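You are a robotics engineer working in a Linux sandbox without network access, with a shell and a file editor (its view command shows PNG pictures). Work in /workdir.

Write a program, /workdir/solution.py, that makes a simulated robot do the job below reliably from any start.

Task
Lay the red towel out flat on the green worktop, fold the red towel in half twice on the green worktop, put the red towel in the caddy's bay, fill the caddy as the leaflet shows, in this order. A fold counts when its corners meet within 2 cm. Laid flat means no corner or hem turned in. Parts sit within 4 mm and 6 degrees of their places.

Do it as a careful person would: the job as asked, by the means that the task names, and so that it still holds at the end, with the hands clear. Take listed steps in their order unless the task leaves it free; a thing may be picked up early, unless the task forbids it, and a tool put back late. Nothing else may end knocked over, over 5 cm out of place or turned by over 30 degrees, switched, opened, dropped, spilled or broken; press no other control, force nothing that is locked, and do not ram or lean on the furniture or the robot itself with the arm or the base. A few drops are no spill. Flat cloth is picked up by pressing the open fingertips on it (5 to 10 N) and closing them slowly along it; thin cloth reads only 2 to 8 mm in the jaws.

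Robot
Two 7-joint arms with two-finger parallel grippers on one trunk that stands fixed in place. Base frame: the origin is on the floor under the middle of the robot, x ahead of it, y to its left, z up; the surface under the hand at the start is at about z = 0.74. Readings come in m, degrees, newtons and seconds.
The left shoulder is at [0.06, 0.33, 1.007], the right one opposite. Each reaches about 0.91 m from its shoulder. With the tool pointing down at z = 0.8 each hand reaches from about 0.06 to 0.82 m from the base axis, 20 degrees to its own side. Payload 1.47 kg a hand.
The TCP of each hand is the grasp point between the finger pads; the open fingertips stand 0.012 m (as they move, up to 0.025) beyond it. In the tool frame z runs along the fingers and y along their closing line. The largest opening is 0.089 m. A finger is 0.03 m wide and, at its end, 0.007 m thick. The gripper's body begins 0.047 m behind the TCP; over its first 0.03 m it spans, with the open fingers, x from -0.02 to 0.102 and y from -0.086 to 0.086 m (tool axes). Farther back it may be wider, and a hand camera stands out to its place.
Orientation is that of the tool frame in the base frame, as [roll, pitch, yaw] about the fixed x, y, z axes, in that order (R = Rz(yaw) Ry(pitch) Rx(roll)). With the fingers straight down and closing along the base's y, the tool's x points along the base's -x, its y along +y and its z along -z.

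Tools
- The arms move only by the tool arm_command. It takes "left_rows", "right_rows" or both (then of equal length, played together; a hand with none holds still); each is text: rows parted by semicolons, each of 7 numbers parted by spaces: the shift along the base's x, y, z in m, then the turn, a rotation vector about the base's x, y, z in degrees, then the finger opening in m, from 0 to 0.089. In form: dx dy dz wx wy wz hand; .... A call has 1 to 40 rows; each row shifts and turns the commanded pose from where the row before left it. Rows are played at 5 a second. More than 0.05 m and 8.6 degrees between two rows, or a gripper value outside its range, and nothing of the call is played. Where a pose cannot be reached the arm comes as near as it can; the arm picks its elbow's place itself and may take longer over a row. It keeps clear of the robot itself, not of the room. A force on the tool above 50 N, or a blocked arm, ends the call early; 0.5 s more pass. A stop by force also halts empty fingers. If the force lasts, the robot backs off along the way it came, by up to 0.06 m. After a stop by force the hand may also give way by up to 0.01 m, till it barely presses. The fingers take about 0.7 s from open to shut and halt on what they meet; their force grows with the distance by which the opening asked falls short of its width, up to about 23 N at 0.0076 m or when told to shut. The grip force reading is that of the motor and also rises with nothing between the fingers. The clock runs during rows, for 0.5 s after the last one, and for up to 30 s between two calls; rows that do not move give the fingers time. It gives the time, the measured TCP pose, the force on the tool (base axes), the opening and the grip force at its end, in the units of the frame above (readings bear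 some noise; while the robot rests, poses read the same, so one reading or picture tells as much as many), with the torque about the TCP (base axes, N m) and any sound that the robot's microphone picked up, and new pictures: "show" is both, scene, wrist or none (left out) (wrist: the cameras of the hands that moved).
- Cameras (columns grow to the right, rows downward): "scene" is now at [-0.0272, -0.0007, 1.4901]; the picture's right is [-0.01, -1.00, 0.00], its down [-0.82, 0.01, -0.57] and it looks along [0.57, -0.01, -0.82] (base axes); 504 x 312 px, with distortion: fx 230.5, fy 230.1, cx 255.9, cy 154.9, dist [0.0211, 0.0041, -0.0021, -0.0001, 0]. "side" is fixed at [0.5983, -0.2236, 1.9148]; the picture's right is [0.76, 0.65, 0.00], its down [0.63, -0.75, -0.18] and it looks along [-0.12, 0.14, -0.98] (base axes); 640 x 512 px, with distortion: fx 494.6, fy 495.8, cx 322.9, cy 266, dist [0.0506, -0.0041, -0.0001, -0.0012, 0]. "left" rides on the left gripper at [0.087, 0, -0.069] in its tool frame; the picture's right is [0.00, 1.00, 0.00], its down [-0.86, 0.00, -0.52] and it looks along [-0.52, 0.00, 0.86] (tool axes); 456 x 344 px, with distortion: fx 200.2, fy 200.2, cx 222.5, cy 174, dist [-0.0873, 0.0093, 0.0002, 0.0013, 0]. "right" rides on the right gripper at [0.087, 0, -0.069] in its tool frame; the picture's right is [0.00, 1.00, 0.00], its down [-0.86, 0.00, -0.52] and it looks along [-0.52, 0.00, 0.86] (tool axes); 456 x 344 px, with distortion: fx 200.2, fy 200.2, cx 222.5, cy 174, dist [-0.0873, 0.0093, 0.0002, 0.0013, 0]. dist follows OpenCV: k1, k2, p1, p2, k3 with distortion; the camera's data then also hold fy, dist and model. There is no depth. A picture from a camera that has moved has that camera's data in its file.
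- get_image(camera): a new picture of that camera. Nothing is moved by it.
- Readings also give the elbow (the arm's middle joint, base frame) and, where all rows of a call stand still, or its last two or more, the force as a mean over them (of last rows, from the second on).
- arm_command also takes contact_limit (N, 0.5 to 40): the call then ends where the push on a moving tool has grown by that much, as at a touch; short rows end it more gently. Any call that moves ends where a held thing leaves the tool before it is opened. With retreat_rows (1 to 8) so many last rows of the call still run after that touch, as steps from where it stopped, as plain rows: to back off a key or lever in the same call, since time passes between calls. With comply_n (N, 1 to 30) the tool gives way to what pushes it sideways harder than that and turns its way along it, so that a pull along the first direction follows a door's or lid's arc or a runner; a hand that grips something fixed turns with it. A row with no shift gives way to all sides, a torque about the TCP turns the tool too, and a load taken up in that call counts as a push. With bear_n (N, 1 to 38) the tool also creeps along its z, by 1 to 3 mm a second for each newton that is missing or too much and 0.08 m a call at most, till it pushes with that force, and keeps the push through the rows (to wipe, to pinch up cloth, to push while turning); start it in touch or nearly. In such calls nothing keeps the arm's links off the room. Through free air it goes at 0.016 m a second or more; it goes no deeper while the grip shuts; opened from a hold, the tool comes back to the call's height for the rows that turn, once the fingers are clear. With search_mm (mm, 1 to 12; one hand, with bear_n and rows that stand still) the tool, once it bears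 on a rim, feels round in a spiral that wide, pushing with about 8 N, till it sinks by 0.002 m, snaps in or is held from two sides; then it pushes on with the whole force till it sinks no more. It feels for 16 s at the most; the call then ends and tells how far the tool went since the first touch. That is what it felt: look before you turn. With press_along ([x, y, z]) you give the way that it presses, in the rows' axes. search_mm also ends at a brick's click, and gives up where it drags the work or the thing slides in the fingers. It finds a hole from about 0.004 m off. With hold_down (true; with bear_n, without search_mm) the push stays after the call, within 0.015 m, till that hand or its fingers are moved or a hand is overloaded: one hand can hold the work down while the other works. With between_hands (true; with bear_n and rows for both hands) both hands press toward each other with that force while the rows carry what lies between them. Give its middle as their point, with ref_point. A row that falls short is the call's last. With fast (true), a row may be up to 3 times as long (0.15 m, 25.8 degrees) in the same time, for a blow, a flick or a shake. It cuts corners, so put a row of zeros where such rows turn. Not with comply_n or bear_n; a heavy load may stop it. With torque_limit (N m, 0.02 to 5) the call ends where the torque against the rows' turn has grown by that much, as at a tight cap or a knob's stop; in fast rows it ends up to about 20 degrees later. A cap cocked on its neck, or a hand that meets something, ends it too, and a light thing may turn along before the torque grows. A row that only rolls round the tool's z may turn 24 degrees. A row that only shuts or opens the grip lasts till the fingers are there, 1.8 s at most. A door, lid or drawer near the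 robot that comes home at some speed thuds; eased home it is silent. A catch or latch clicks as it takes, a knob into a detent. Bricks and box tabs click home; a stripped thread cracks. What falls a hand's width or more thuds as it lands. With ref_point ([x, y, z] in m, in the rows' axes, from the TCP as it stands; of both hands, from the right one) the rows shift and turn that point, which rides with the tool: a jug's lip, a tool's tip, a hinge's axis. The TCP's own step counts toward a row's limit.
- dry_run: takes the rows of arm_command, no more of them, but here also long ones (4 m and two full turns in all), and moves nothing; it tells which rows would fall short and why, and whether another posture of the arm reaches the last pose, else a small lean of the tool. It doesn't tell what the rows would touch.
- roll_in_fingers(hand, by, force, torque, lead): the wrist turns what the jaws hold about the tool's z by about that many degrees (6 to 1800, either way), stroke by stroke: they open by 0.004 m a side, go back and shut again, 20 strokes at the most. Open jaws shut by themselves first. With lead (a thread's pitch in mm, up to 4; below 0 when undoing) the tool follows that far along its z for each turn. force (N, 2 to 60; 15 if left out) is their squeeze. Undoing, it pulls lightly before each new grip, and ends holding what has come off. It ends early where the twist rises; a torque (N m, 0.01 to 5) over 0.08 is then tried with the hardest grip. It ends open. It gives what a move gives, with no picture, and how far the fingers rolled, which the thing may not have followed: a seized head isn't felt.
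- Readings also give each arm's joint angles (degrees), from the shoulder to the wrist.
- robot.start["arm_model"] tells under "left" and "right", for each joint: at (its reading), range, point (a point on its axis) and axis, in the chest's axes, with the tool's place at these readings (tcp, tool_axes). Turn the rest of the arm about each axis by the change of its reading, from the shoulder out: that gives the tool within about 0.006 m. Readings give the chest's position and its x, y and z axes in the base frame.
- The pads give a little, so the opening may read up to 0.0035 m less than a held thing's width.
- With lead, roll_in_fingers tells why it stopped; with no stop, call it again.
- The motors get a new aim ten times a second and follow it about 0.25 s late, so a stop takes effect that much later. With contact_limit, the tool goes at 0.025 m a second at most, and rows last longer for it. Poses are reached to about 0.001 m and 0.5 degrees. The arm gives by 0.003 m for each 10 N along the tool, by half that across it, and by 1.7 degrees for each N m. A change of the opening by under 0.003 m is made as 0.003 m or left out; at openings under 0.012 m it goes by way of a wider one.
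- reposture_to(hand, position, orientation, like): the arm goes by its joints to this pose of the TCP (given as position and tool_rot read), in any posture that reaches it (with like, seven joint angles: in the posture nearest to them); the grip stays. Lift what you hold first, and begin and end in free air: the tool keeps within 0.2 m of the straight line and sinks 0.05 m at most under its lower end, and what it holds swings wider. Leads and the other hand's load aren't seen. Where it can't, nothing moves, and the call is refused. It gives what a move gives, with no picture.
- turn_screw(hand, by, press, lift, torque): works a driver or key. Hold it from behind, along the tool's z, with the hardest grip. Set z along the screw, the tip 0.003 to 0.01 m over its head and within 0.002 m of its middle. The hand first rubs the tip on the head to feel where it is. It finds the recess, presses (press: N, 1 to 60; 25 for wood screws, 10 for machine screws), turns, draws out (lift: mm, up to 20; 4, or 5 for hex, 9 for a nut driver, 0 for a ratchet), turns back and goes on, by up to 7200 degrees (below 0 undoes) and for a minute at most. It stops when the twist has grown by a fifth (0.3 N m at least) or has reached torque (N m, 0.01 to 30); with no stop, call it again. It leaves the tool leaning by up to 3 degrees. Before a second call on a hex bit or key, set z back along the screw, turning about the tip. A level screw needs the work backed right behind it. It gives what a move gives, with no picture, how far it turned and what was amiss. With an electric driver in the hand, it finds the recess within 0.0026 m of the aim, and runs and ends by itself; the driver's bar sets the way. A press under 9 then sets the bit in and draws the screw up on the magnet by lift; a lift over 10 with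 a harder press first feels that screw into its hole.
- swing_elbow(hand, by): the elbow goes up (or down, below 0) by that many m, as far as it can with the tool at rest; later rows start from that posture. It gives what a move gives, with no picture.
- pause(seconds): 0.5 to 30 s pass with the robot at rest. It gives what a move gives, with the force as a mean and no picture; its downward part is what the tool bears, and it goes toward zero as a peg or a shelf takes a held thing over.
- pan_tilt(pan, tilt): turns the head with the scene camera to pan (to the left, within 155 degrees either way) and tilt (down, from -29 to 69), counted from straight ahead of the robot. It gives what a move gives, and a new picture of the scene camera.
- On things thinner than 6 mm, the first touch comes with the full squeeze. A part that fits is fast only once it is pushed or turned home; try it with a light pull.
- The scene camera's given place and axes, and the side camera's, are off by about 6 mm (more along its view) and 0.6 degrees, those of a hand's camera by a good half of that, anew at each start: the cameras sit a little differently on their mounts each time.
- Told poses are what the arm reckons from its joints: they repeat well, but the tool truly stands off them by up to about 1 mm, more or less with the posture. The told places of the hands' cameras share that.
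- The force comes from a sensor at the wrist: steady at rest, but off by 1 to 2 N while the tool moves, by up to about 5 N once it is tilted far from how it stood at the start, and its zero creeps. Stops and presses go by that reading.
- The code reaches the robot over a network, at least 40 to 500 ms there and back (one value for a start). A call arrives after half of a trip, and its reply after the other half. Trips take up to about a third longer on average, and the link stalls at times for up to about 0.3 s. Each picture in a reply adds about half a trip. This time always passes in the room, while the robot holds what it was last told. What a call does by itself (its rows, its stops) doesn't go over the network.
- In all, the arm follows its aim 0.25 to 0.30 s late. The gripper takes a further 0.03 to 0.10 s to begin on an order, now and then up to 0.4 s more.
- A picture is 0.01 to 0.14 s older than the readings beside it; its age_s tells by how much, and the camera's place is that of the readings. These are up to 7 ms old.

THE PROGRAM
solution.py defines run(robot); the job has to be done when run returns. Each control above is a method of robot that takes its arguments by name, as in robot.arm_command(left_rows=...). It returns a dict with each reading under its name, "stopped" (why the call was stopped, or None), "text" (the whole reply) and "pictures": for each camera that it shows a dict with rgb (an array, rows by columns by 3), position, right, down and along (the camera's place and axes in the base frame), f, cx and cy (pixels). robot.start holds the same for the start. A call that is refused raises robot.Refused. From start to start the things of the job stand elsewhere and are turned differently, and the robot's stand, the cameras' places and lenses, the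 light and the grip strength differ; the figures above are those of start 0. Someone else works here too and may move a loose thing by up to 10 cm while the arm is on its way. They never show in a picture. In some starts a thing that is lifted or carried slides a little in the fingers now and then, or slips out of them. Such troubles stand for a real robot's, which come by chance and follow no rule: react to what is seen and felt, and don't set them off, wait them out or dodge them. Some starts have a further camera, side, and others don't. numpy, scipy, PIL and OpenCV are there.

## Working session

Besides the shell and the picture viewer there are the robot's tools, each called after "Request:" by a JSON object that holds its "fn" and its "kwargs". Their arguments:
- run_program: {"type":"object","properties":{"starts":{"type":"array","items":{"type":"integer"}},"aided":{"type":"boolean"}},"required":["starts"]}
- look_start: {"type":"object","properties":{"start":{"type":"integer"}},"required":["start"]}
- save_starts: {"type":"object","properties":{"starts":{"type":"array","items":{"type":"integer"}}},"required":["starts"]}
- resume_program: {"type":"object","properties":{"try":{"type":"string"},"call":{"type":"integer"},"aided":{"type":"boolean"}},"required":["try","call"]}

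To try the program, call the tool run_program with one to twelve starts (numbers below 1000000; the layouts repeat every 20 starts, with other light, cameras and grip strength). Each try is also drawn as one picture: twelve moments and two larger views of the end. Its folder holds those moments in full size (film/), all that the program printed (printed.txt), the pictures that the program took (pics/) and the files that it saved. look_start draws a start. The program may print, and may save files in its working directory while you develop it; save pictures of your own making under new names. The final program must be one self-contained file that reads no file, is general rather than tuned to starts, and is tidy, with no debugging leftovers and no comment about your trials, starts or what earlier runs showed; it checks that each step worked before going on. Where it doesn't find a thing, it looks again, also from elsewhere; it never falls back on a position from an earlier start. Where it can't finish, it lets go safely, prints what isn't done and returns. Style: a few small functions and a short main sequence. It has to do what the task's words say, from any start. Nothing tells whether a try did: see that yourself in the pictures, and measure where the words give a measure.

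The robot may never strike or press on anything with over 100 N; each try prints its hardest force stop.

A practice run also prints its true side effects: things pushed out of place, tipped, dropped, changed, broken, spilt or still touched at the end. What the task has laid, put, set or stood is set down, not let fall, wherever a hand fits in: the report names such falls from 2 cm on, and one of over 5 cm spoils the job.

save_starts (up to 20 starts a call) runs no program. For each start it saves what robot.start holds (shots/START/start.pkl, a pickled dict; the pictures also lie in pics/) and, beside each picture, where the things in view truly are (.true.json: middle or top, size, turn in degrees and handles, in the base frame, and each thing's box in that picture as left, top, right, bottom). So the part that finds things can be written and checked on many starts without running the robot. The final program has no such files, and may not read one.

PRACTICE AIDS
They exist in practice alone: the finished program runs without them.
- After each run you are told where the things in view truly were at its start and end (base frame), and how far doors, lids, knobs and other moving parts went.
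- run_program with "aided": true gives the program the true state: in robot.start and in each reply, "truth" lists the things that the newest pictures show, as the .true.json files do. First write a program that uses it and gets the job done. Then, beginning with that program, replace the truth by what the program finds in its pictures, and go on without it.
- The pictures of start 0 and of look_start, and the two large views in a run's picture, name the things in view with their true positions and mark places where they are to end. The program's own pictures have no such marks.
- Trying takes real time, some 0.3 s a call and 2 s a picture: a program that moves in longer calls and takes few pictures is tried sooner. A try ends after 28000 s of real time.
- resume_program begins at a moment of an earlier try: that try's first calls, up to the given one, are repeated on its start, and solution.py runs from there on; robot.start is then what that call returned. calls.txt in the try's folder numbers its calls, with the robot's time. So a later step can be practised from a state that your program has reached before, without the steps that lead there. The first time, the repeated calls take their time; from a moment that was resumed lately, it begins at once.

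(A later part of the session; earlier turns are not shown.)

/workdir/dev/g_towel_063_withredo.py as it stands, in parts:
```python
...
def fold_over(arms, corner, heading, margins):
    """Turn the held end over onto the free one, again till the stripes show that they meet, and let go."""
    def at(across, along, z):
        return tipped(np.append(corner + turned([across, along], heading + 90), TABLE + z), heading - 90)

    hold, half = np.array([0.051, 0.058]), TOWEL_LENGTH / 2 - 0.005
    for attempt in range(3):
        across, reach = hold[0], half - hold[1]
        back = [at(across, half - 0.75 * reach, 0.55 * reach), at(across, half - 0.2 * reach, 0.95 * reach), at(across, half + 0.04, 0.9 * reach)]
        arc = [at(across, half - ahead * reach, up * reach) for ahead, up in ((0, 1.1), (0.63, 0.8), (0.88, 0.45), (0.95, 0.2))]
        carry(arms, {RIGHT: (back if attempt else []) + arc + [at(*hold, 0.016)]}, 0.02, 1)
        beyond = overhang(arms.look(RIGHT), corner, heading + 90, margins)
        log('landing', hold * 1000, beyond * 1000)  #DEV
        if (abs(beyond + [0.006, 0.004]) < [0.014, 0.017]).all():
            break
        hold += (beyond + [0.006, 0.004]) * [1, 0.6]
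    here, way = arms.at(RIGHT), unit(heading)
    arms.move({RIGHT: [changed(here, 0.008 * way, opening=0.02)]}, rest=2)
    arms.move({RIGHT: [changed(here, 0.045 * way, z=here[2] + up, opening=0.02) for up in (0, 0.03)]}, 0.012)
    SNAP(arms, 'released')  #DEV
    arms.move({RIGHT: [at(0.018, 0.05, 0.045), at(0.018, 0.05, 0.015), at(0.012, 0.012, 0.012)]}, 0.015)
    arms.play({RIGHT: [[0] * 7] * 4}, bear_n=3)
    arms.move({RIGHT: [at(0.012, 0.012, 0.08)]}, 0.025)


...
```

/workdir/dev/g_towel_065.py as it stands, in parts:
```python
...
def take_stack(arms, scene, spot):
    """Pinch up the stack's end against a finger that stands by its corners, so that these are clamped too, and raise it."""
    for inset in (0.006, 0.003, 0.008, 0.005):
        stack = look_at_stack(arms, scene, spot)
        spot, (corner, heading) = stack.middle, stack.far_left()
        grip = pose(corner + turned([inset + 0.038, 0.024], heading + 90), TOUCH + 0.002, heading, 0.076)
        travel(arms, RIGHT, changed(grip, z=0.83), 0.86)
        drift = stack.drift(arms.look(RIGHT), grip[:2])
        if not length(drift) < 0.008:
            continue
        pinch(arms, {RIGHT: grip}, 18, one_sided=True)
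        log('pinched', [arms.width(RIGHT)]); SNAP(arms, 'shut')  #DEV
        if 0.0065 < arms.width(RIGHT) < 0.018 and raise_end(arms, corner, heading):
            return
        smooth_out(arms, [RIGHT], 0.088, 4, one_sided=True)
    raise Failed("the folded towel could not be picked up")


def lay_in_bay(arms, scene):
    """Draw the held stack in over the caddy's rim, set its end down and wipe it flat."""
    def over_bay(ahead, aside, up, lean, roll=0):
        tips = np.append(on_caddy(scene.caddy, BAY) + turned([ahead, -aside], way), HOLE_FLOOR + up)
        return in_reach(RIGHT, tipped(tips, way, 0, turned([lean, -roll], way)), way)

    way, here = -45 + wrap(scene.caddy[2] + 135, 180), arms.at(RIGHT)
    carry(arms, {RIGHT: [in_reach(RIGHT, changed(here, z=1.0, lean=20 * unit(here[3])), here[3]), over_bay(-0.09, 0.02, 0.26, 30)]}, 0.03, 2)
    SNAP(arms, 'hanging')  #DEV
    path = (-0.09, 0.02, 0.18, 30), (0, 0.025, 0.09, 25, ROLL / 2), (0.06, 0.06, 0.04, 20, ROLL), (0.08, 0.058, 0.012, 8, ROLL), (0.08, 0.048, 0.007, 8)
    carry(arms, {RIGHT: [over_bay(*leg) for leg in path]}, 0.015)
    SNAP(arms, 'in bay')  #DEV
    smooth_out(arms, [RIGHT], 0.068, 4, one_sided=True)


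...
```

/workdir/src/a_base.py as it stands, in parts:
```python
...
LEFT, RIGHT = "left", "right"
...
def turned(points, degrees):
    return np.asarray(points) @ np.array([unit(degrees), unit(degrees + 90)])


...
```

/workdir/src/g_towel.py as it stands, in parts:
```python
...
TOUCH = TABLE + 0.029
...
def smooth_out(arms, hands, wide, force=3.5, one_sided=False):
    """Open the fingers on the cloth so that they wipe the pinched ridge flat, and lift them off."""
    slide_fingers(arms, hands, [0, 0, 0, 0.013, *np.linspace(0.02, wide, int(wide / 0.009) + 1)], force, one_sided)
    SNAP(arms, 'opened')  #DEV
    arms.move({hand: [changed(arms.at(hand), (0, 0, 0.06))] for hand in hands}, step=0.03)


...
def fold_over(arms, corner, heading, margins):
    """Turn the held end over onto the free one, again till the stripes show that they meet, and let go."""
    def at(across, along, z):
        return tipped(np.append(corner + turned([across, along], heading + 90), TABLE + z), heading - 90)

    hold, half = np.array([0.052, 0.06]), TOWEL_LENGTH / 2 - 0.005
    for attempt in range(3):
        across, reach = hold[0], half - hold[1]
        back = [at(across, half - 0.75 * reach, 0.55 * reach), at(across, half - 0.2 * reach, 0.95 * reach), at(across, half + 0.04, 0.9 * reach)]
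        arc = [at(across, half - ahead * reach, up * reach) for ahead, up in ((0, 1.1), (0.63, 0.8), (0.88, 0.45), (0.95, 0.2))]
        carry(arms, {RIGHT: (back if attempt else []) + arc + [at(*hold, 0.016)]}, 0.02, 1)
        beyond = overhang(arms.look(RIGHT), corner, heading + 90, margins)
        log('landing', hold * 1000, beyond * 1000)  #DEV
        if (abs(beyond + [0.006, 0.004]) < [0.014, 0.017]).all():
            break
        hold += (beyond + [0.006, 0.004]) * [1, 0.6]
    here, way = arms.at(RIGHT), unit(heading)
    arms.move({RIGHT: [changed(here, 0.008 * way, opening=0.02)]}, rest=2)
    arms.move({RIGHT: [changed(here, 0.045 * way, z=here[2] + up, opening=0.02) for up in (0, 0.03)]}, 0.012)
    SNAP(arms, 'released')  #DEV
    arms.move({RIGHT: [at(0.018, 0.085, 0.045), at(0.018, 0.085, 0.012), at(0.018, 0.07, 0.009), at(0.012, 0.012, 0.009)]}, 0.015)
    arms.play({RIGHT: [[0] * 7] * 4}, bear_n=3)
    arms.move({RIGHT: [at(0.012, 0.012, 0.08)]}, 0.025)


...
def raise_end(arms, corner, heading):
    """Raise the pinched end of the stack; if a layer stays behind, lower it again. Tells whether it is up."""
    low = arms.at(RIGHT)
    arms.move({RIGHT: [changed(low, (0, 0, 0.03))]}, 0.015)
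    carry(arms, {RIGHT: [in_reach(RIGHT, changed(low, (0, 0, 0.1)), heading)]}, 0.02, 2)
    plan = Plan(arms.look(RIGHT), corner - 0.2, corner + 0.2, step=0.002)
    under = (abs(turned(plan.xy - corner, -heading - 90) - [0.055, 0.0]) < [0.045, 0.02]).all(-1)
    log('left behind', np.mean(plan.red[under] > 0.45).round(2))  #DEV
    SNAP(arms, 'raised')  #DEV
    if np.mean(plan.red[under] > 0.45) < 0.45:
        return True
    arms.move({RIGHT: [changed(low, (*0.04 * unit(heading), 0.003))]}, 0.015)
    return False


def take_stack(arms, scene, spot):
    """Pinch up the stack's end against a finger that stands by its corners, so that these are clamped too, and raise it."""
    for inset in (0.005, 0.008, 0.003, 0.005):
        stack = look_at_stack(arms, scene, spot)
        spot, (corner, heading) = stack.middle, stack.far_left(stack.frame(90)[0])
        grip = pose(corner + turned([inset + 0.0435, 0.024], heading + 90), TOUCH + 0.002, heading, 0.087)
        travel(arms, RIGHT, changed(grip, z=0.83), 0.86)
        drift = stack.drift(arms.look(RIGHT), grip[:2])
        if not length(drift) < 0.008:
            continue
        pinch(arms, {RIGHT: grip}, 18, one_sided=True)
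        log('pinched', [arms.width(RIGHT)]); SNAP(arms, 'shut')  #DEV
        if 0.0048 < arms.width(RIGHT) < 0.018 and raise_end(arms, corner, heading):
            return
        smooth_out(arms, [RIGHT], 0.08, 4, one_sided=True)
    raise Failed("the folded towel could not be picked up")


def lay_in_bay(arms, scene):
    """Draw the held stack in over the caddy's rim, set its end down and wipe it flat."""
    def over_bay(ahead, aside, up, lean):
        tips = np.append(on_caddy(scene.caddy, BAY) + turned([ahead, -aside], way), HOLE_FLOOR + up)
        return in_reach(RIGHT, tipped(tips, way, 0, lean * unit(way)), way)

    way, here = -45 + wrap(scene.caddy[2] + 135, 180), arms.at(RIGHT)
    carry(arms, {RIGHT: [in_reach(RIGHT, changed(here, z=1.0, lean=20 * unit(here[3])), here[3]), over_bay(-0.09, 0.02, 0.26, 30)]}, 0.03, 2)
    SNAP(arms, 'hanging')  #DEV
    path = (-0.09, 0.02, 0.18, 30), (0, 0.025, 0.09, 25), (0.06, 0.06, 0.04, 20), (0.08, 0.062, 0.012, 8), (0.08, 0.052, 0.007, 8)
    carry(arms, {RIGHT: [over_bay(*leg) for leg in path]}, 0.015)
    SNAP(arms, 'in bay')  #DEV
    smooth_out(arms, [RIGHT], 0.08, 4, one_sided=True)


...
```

```bash
cd /workdir && cp src/g_towel.py dev/g_towel_066.py && python3 - <<'E'
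import re
p='src/g_towel.py'; s=open(p).read()
def rep(a,b,n=1):
    global s
    assert s.count(a)==n,(a,s.count(a))
    s=s.replace(a,b)
rep("[at(0.018, 0.085, 0.045), at(0.018, 0.085, 0.012), at(0.018, 0.07, 0.009), at(0.012, 0.012, 0.009)]","[at(0.018, 0.05, 0.045), at(0.018, 0.05, 0.015), at(0.012, 0.012, 0.012)]")
rep("turned([inset + 0.0435, 0.024], heading + 90), TOUCH + 0.002, heading, 0.087)","turned([inset + 0.038, 0.024], heading + 90), TOUCH + 0.002, heading, 0.076)")
rep("smooth_out(arms, [RIGHT], 0.08, 4, one_sided=True)\n    raise","smooth_out(arms, [RIGHT], 0.076, 4, one_sided=True)\n    raise")
rep("smooth_out(arms, [RIGHT], 0.08, 4, one_sided=True)","smooth_out(arms, [RIGHT], 0.068, 4, one_sided=True)")
rep("(0.08, 0.062, 0.012, 8), (0.08, 0.052, 0.007, 8)","(0.08, 0.058, 0.012, 8), (0.08, 0.048, 0.007, 8)")
rep("> 0.45) < 0.45:","> 0.45) < 0.33:")
open(p,'w').write(s)
E
cat src/a_base.py src/b_view.py src/c_room.py
```

```text
"""Lay a towel flat, fold it twice, stow it in the caddy's bay and fill the caddy's holes.

A hand's pose is the array [x, y, z, heading, lean x, lean y, opening]: the heading is the
bearing from the TCP to the hand's camera, the lean is how far the fingers point off the vertical.
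"""
import os, pickle, time  #DEV
from collections import namedtuple
from contextlib import suppress
from itertools import chain

import cv2
import numpy as np
from scipy import ndimage, optimize
from scipy.spatial.transform import Rotation

LEFT, RIGHT = "left", "right"
SHOULDER = {LEFT: np.array([0.06, 0.33, 1.007]), RIGHT: np.array([0.06, -0.33, 1.007])}
OPEN = 0.089
TABLE = 0.74
UP = np.array([0.0, 0.0, 1.0])
np.set_printoptions(precision=3, suppress=True, linewidth=200)  #DEV
def log(*a):  #DEV
    with open('log.txt', 'a') as f: print(*a, file=f)  #DEV


class Failed(Exception):
    """A step did not work out."""


# ---------------------------------------------------------------- geometry

def unit(degrees):
    return np.array([np.cos(np.radians(degrees)), np.sin(np.radians(degrees))])


def bearing(vector):
    return np.degrees(np.arctan2(vector[1], vector[0]))


def wrap(degrees, period=360.0):
    return (degrees + period / 2) % period - period / 2


def length(vector):
    return np.linalg.norm(vector, axis=-1)


def turned(points, degrees):
    return np.asarray(points) @ np.array([unit(degrees), unit(degrees + 90)])


def pose(xy, z, heading, opening, lean=(0, 0)):
    return np.array([xy[0], xy[1], z, heading, lean[0], lean[1], opening], float)


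def changed(old, shift=(0, 0, 0), z=None, heading=None, lean=None, opening=None):
    new = old.copy()
    new[:len(shift)] += shift
    for index, value in ((2, z), (3, heading), (slice(4, 6), lean), (6, opening)):
        if value is not None:
            new[index] = value
    return new


def attitude(p):
    return Rotation.from_rotvec([p[5], -p[4], 0], degrees=True) * Rotation.from_euler("xz", [180, p[3]], degrees=True)


def azimuth(hand, xy):
    return bearing(np.asarray(xy)[:2] - SHOULDER[hand][:2])


def wrist(hand, p):
    """Where a pose puts the wrist, counted from the shoulder."""
    outward = np.append(unit(azimuth(hand, p)), 0)
    along = attitude(p).apply(UP)
    across = outward - along * (outward @ along)
    return p[:3] - 0.247 * along - 0.076 * across / length(across) - SHOULDER[hand]


def wrist_out(hand, p):
    return wrist(hand, p)[:2] @ unit(azimuth(hand, p))


def reachable(hand, p):
    """Whether the wrist is within reach and off the shoulder's vertical."""
    return wrist_out(hand, p) > 0.12 and 0.16 < length(wrist(hand, p)) < 0.635


def in_reach(hand, p, toward=None):
    """The pose, leant as little as makes it reachable: along a bearing, or else to or from the shoulder."""
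    way = unit(azimuth(hand, p) if toward is None else toward)
    leant = (changed(p, lean=p[4:6] + extra * way) for extra in sorted(range(-60, 61), key=abs))
    return next((q for q in leant if reachable(hand, q)), p)


def turnable(hand, xy, heading):
    """The heading nearest to the wanted one that the wrist's last joint allows at this place."""
    return azimuth(hand, xy) + np.clip(wrap(heading - azimuth(hand, xy)), -165, 165)


# ---------------------------------------------------------------- arms

class Arms:
    """Moves the hands through poses and takes their pictures."""

    def __init__(self, robot):
        self.robot = robot
        self.state = robot.start
        self.opening = {LEFT: OPEN, RIGHT: OPEN}
        self.camera_shift = {LEFT: np.zeros(3), RIGHT: np.zeros(3)}
        self.n = 0; self.things = {}  #DEV
        for h in self.opening:  #DEV
            self.opening[h] = 0.0 if self.state[h + '_finger_force'] > 8 or self.state[h + '_grip_width'] < 0.009 else min(OPEN, self.state[h + '_grip_width'])  #DEV

    def at(self, hand):
        turn = Rotation.from_euler("xyz", self.state[hand + "_tool_rot"], degrees=True)
        along = turn.apply([0, 0, 1])
        lean = unit(bearing(along)) * np.degrees(np.arccos(np.clip(-along[2], -1, 1)))
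        heading = bearing((Rotation.from_rotvec([-lean[1], lean[0], 0], degrees=True) * turn).apply([1, 0, 0]))
        place = self.state[hand + "_position"]
        wound = azimuth(hand, place) + self.state[hand + "_joint angles"][6] * (1 if hand == LEFT else -1)
        return pose(place, place[2], wound + wrap(heading - wound), self.opening[hand], lean)

    def width(self, hand):
        return self.state[hand + "_grip_width"]

    def twisted(self, hand):
        """Whether the upper arm has rolled so far that the shoulder will soon be at its end."""
        return abs(self.state[hand + "_joint angles"][2]) > 75

    def call(self, control, **arguments):
        try:
            self.state = control(**arguments)
        except self.robot.Refused as refusal:
            raise Failed(f"the robot refused a move ({refusal})")

    def move(self, paths, step=0.045, rest=0, **options):
        """Go through each hand's list of poses, leg by leg together; tells whether the hands fell short."""
        paths = {hand: np.vstack([self.at(hand), path]) for hand, path in paths.items()}
        rows = {hand: [] for hand in paths}
        for leg in range(len(next(iter(paths.values()))) - 1):
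            spans = [path[leg + 1] - path[leg] for path in paths.values()]
            count = max(max(length(s[:3]) / step, (abs(s[3]) + length(s[4:6])) / 8, 1) for s in spans)
            for hand, path in paths.items():
                poses = np.linspace(path[leg], path[leg + 1], int(np.ceil(count)) + 1)
                rows[hand] += [[*(b[:3] - a[:3]), *(attitude(b) * attitude(a).inv()).as_rotvec(degrees=True), b[6]]
                               for a, b in zip(poses, poses[1:])]
        self.play({hand: r + [[0] * 6 + r[-1][6:]] * rest for hand, r in rows.items()}, **options)
        return bool(self.state["stopped"]) or any(length(self.at(hand)[:3] - path[-1, :3]) > 0.012 for hand, path in paths.items())

    def play(self, rows, **options):
        """Play rows in calls that each turn the hands by a limited angle, since the elbows swing along."""
        rows = {hand: np.array(r, float) for hand, r in rows.items()}
        while len(next(iter(rows.values()))):
            count = min(40, *(np.sum(np.cumsum(abs(r[:, 5])) < 95) for r in rows.values()))
            for hand in rows:
                self.mind_elbow(hand)
            texts = {hand + "_rows": ";".join(" ".join(f"{v:.5f}" for v in row) for row in r[:count]) for hand, r in rows.items()}
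            t0 = self.state['time_s']  #DEV
            self.call(self.robot.arm_command, **texts, **options)
            self.opening.update({hand: r[:count][-1, 6] for hand, r in rows.items()})
            self.n += 1; s = self.state  #DEV
            short = [l[:130] for l in s['text'].split('\n') if 'out of reach' in l or 'sound' in l or 'clear of' in l or 'first touch' in l]  #DEV
            log(f"#{self.n} t={s['time_s']:.1f} ({s['time_s']-t0:.1f})", *[f"{h[0].upper()} {self.at(h)[:3]} {self.at(h)[3:6].round().astype(int)} F{s[h+'_force']} w{s[h+'_grip_width']} j{np.round(s[h+'_joint angles']).astype(int)}" for h in rows], (s['stopped'] or '')[:110], *short)  #DEV
            for t in s.get('truth') or []:  #DEV
                if t['name'] == 'red towel' and getattr(self, 'trace', 0): log('   T', np.round(np.array(t['own_corners']) * 1000).astype(int).tolist())  #DEV
            if self.state["stopped"]:
                return
            rows = {hand: r[count:] for hand, r in rows.items()}

    def mind_elbow(self, hand):
        """Raise an elbow that has swung aside, where it might meet a wall."""
        reach = wrist(hand, self.at(hand))
        elbow = self.state[hand + "_elbow"] - SHOULDER[hand]
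        aside = elbow[:2] @ unit(bearing(reach) + 90)
        if abs(aside) > 0.02 + 0.35 * length(np.cross(elbow, reach)) / length(reach):
            self.call(self.robot.swing_elbow, hand=hand, by=0.3)
            self.n += 1; log(f"#{self.n} t={self.state['time_s']:.1f} swing", hand, elbow, self.state[hand + '_elbow'] - SHOULDER[hand], self.state['stopped'])  #DEV

    def unwind(self, hand, p):
        """Go by the joints to a pose, with the elbow up and the wrist in the middle of its range."""
        swing = azimuth(hand, p) * (-1 if hand == LEFT else 1)
        self.call(self.robot.reposture_to, hand=hand, position=list(p[:3]), like=[swing, -30, 0, 135, 0, 60, swing],
                  orientation=list(attitude(p).as_euler("xyz", degrees=True)))
        self.n += 1; log(f"#{self.n} t={self.state['time_s']:.1f} reposture", hand, self.state[hand + '_joint angles'], self.state['stopped'])  #DEV

    def look(self, hand):
        reply = self.robot.get_image(camera=hand)
        self.n += 1; self.things.update({t['name']: t for t in reply.get('truth') or []})  #DEV
        pickle.dump({'pic': reply['pictures'][hand], 'truth': dict(self.things), 'at': self.at(hand), 'hand': hand, 'shift': self.camera_shift[hand], 'width': self.width(hand)}, open(f'p{self.n:03d}.pkl', 'wb'))  #DEV
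        t = self.things.get('red towel'); log(f'#{self.n} look', hand, *([np.round(np.array(t['own_corners']) * 1000).astype(int).tolist(), t['lies_open']] if t else []))  #DEV
        return View(reply["pictures"][hand], self.camera_shift[hand], self.width(hand))


# ---------------------------------------------------------------- pictures

MOUNT = np.array([0.0868, 0.0, -0.07])
CAMERA_AXES = np.array([[0, 1, 0], [-0.856, 0, -0.517], [-0.517, 0, 0.856]])


class View:
    """A hand camera's picture, with colours told against the worktop's green."""

    def __init__(self, picture, shift, opening):
        self.picture = picture
        self.tool_axes = CAMERA_AXES.T @ np.array([picture["right"], picture["down"], picture["along"]])
        self.eye = picture["position"] + shift @ self.tool_axes
        rgb = cv2.GaussianBlur(picture["rgb"].astype(np.float32), (0, 0), 0.7) + 3
        tones = np.log(np.dstack([rgb[..., 0] / rgb[..., 1], rgb[..., 2] / rgb[..., 1], rgb.mean(-1)]))
        green = (abs(tones[..., 0] + tones[..., 1] + 0.38) < 0.13) & (abs(tones[..., 1] + 0.26) < 0.18) & (tones[..., 2] > 3.5)
        worktop = np.median(tones[green], axis=0) if green.sum() > 500 else np.array([-0.1, -0.26, 4.8], np.float32)
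        self.tones = tones - worktop
        self.clear = np.ones(green.shape, np.uint8)
        self.clear[199:] = 0
        if opening > 0.085:
            self.clear[:300, 165:280] = 1
        elif opening < 0.01:
            self.clear[:286, :145] = self.clear[:286, 300:] = self.clear[:260, :180] = self.clear[:260, 265:] = 1

    def pixels(self, points):
        p = self.picture
        rays = np.asarray(points, float) - self.eye
        depth = np.maximum(rays @ p["along"], 1e-6)
        x, y = rays @ p["right"] / depth, rays @ p["down"] / depth
        k1, k2, p1, p2, k3 = p["dist"]
        r2 = np.minimum(x * x + y * y, 4)
        radial = 1 + r2 * (k1 + r2 * (k2 + r2 * k3))
        columns = p["f"] * (x * radial + 2 * p1 * x * y + p2 * (r2 + 2 * x * x)) + p["cx"]
        rows = p["fy"] * (y * radial + p1 * (r2 + 2 * y * y) + 2 * p2 * x * y) + p["cy"]
        return np.array([rows, columns])



class Plan:
    """A view redrawn as a map of a level plane; what the camera does not see is NaN."""

    def __init__(self, view, low, high, z=TABLE, step=0.001):
        self.low, self.z, self.step, self.eye = np.array(low), z, step, view.eye
        self.xy = grid(low, high, step)
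        rows, columns = view.pixels(np.dstack([self.xy, np.full(self.xy.shape[:2], z)])).astype(np.float32)
        tones = cv2.remap(view.tones, columns, rows, cv2.INTER_LINEAR)
        self.seen = cv2.remap(view.clear, columns, rows, cv2.INTER_NEAREST) > 0
        tones[~self.seen] = np.nan
        self.red, self.blue, self.light = np.moveaxis(tones, -1, 0)

    def cells(self, xy):
        return (np.asarray(xy) - self.low) / self.step

    def sample(self, layer, xy):
        return ndimage.map_coordinates(layer, np.moveaxis(self.cells(xy), -1, 0), order=1, cval=np.nan, output=float)

    def shadow(self, points):
        """Where points in space are seen on the plane."""
        return self.eye[:2] + (points[:, :2] - self.eye[:2]) * (self.eye[2] - self.z) / (self.eye[2] - points[:, 2:])


def grid(low, high, step):
    return np.stack(np.meshgrid(np.arange(low[0], high[0], step), np.arange(low[1], high[1], step), indexing="ij"), -1)


def circle(radius, count=24):
    return radius * unit(np.linspace(0, 360, count, endpoint=False)).T


def box(half_x, half_y):
    return np.array([[1, 1], [-1, 1], [-1, -1], [1, -1], [1, 1]]) * [half_x, half_y]


def ramp(values, zero, one):
    return np.clip((values - zero) / (one - zero), 0, 1)


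def blobs(mask, least):
    """The connected parts of a mask that have at least so many cells, the largest first."""
    labels, _ = ndimage.label(mask)
    sizes = np.bincount(labels.ravel())[1:]
    return [labels == index + 1 for index in np.argsort(-sizes) if sizes[index] >= least]


def outline(corners, count):
    return np.concatenate([np.linspace(a, b, count + 2)[1:-1] for a, b in zip(corners, corners[1:])])


def climb(score, start, steps):
    """The parameters near the start that give the highest score."""
    simplex = np.vstack([np.zeros(len(start)), np.eye(len(start))])
    found = optimize.minimize(lambda v: -score(start + v * steps), simplex[0], method="Nelder-Mead",
                              options={"initial_simplex": simplex, "xatol": 0.02, "fatol": 1e-3})
    return start + found.x * steps


def finger_edges(opening, margin):
    """Points round the silhouette of both open fingertips, in the tool frame."""
    front, back, tip = 0.016 + margin, 0.0132 + margin, 0.0097 + margin
    inner, outer = opening / 2 - margin, opening / 2 + 0.0075 + margin
    edge = outline(np.array([[front, outer, -0.004], [front, outer, tip], [front, inner, tip],
                             [-back, inner, tip], [-back, inner, -0.008]]), 8)
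    return np.vstack([edge, edge * [1, -1, 1]])


def camera_shift(view, opening):
    """How far the camera sits from its told place, from where it sees the fingertips, and how clearly it does."""
    def contrast(shift, margin):
        inside, outside = (view.pixels(view.eye + (finger_edges(opening, m) - MOUNT - shift) @ view.tool_axes)
                           for m in (-margin, margin))
        return np.mean(ndimage.map_coordinates(shade, outside, order=1) - ndimage.map_coordinates(shade, inside, order=1))

    shade = np.exp(view.tones[..., 2])
    shift = np.zeros(3)
    for margin in (0.005, 0.002, 0.0007):
        shift = climb(lambda s: contrast(s, margin), shift, margin)
    return shift, contrast(shift, 0.002)


# ---------------------------------------------------------------- worktop and caddy

Room = namedtuple("Room", "front right left leaflet_foot leaflet_left")
RIM, HOLE_FLOOR = TABLE + 0.034, TABLE + 0.006
CADDY_HALF = np.array([0.137, 0.142])
RACK_EDGE = 0.062
BAY, BAY_HALF = np.array([-0.034, 0.0]), np.array([0.096, 0.135])
HOLES = np.array([[0.0992, 0.1037], [0.0992, 0.0327], [0.0992, -0.0374], [0.0992, -0.1037]])
HOLE_RADII = (0.0242, 0.0242, 0.0195, 0.0195)


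def find_room(views):
    """The worktop's front and ends and the leaflet's foot, from the green in views of both halves."""
    plans = [Plan(view, (0.1, -0.95), (1.0, 0.95), step=0.004) for view in views]
    green = np.any([ndimage.gaussian_filter(np.nan_to_num(abs(p.red) + abs(p.blue), nan=1), 1) < 0.14 for p in plans], axis=0)
    green = np.any(blobs(ndimage.binary_opening(green, iterations=2), 400) or [green], axis=0)
    x, y = plans[0].xy[:, 0, 0], plans[0].xy[0, :, 1]
    across = green.sum(0) > 25
    if across.sum() < 150:
        raise Failed("the worktop was not found")
    right, left = y[across][[0, -1]]
    front, backs = np.percentile(x[green.argmax(0)][across], 10), x[-1 - green[::-1].argmax(0)]
    before_leaflet = across & (abs(y - right - 0.38) < 0.19) & (abs(backs - front - 0.35) < 0.06)
    if not before_leaflet.any():
        raise Failed("the leaflet was not found")
    foot = np.percentile(backs[before_leaflet], 75)
    beside_leaflet = green[abs(x - foot - 0.04) < 0.012].any(0) & (y > right + 0.35)
    return Room(front, right, left, foot, y[beside_leaflet.argmax()])


def on_caddy(caddy, points):
    """Base-frame places of points given in the frame of the caddy, which is [x, y, yaw]."""
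    return caddy[:2] + turned(points, caddy[2])


def caddy_template(yaw, step):
    """Weights that are positive on the caddy's rack and rim, negative in its holes and round it."""
    cells = turned(grid((-0.22, -0.22), (0.22 + step / 2,) * 2, step), -yaw)
    outside = (abs(cells) - CADDY_HALF).max(-1)
    holes = np.any([length(cells - hole) < radius for hole, radius in zip(HOLES, HOLE_RADII)], axis=0)
    wood = (outside < 0) & ((outside > -0.007) | (cells[..., 0] > RACK_EDGE))
    weights = np.where(holes, -2.0, wood * 1.0) - 0.7 * ((outside > 0.003) & (outside < 0.02))
    return np.float32(weights / weights.clip(0).sum())


def step_up(plan, layer, low, high, usual):
    """How much a layer rises from some points to others; one strong rise counts as 1."""
    return np.nansum(np.tanh((plan.sample(layer, high) - plan.sample(layer, low)) / usual))


def hole_contrast(plan, xy, index, margin):
    return step_up(plan, plan.light, xy + circle(HOLE_RADII[index] - margin), xy + circle(HOLE_RADII[index] + margin), 0.6)


def caddy_contrast(plan, caddy, margin, empty):
    """How well the caddy's outer edge and its empty holes lie on edges in the plan."""
    outside, inside = (on_caddy(caddy, outline(box(*CADDY_HALF + m), 16)) for m in (margin, -margin))
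    holes = on_caddy(caddy, HOLES)
    return 0.5 * step_up(plan, plan.red, outside, inside, 0.3) + sum(hole_contrast(plan, holes[i], i, margin) for i in empty)


def find_caddy(view, room, empty=range(4)):
    """The caddy's place, or None."""
    coarse = Plan(view, (room.front - 0.15, room.right), (room.front + 0.5, room.right + 1.0), RIM, 0.004)
    wood = (abs(coarse.red - 0.39) < 0.14) & (abs(coarse.blue + 0.12) < 0.15) & (coarse.light > -0.5)
    wood = np.float32(wood & (coarse.xy[..., 0] > room.front - 0.03))
    matches = np.array([cv2.matchTemplate(wood, caddy_template(yaw, 0.004), cv2.TM_CCORR) for yaw in range(0, 360, 4)])
    turn, *cell = np.unravel_index(matches.argmax(), matches.shape)
    log('caddy match', matches.max())  #DEV
    if matches.max() < 0.3:
        return None
    caddy = np.array([*(coarse.low + 0.22 + np.array(cell) * 0.004), 4.0 * turn])
    fine = Plan(view, caddy[:2] - 0.22, caddy[:2] + 0.22, RIM)
    for margin in (0.004, 0.0015):
        caddy = climb(lambda c: caddy_contrast(fine, c, margin, empty), caddy, np.array([1, 1, 300]) * margin)
    return caddy
```

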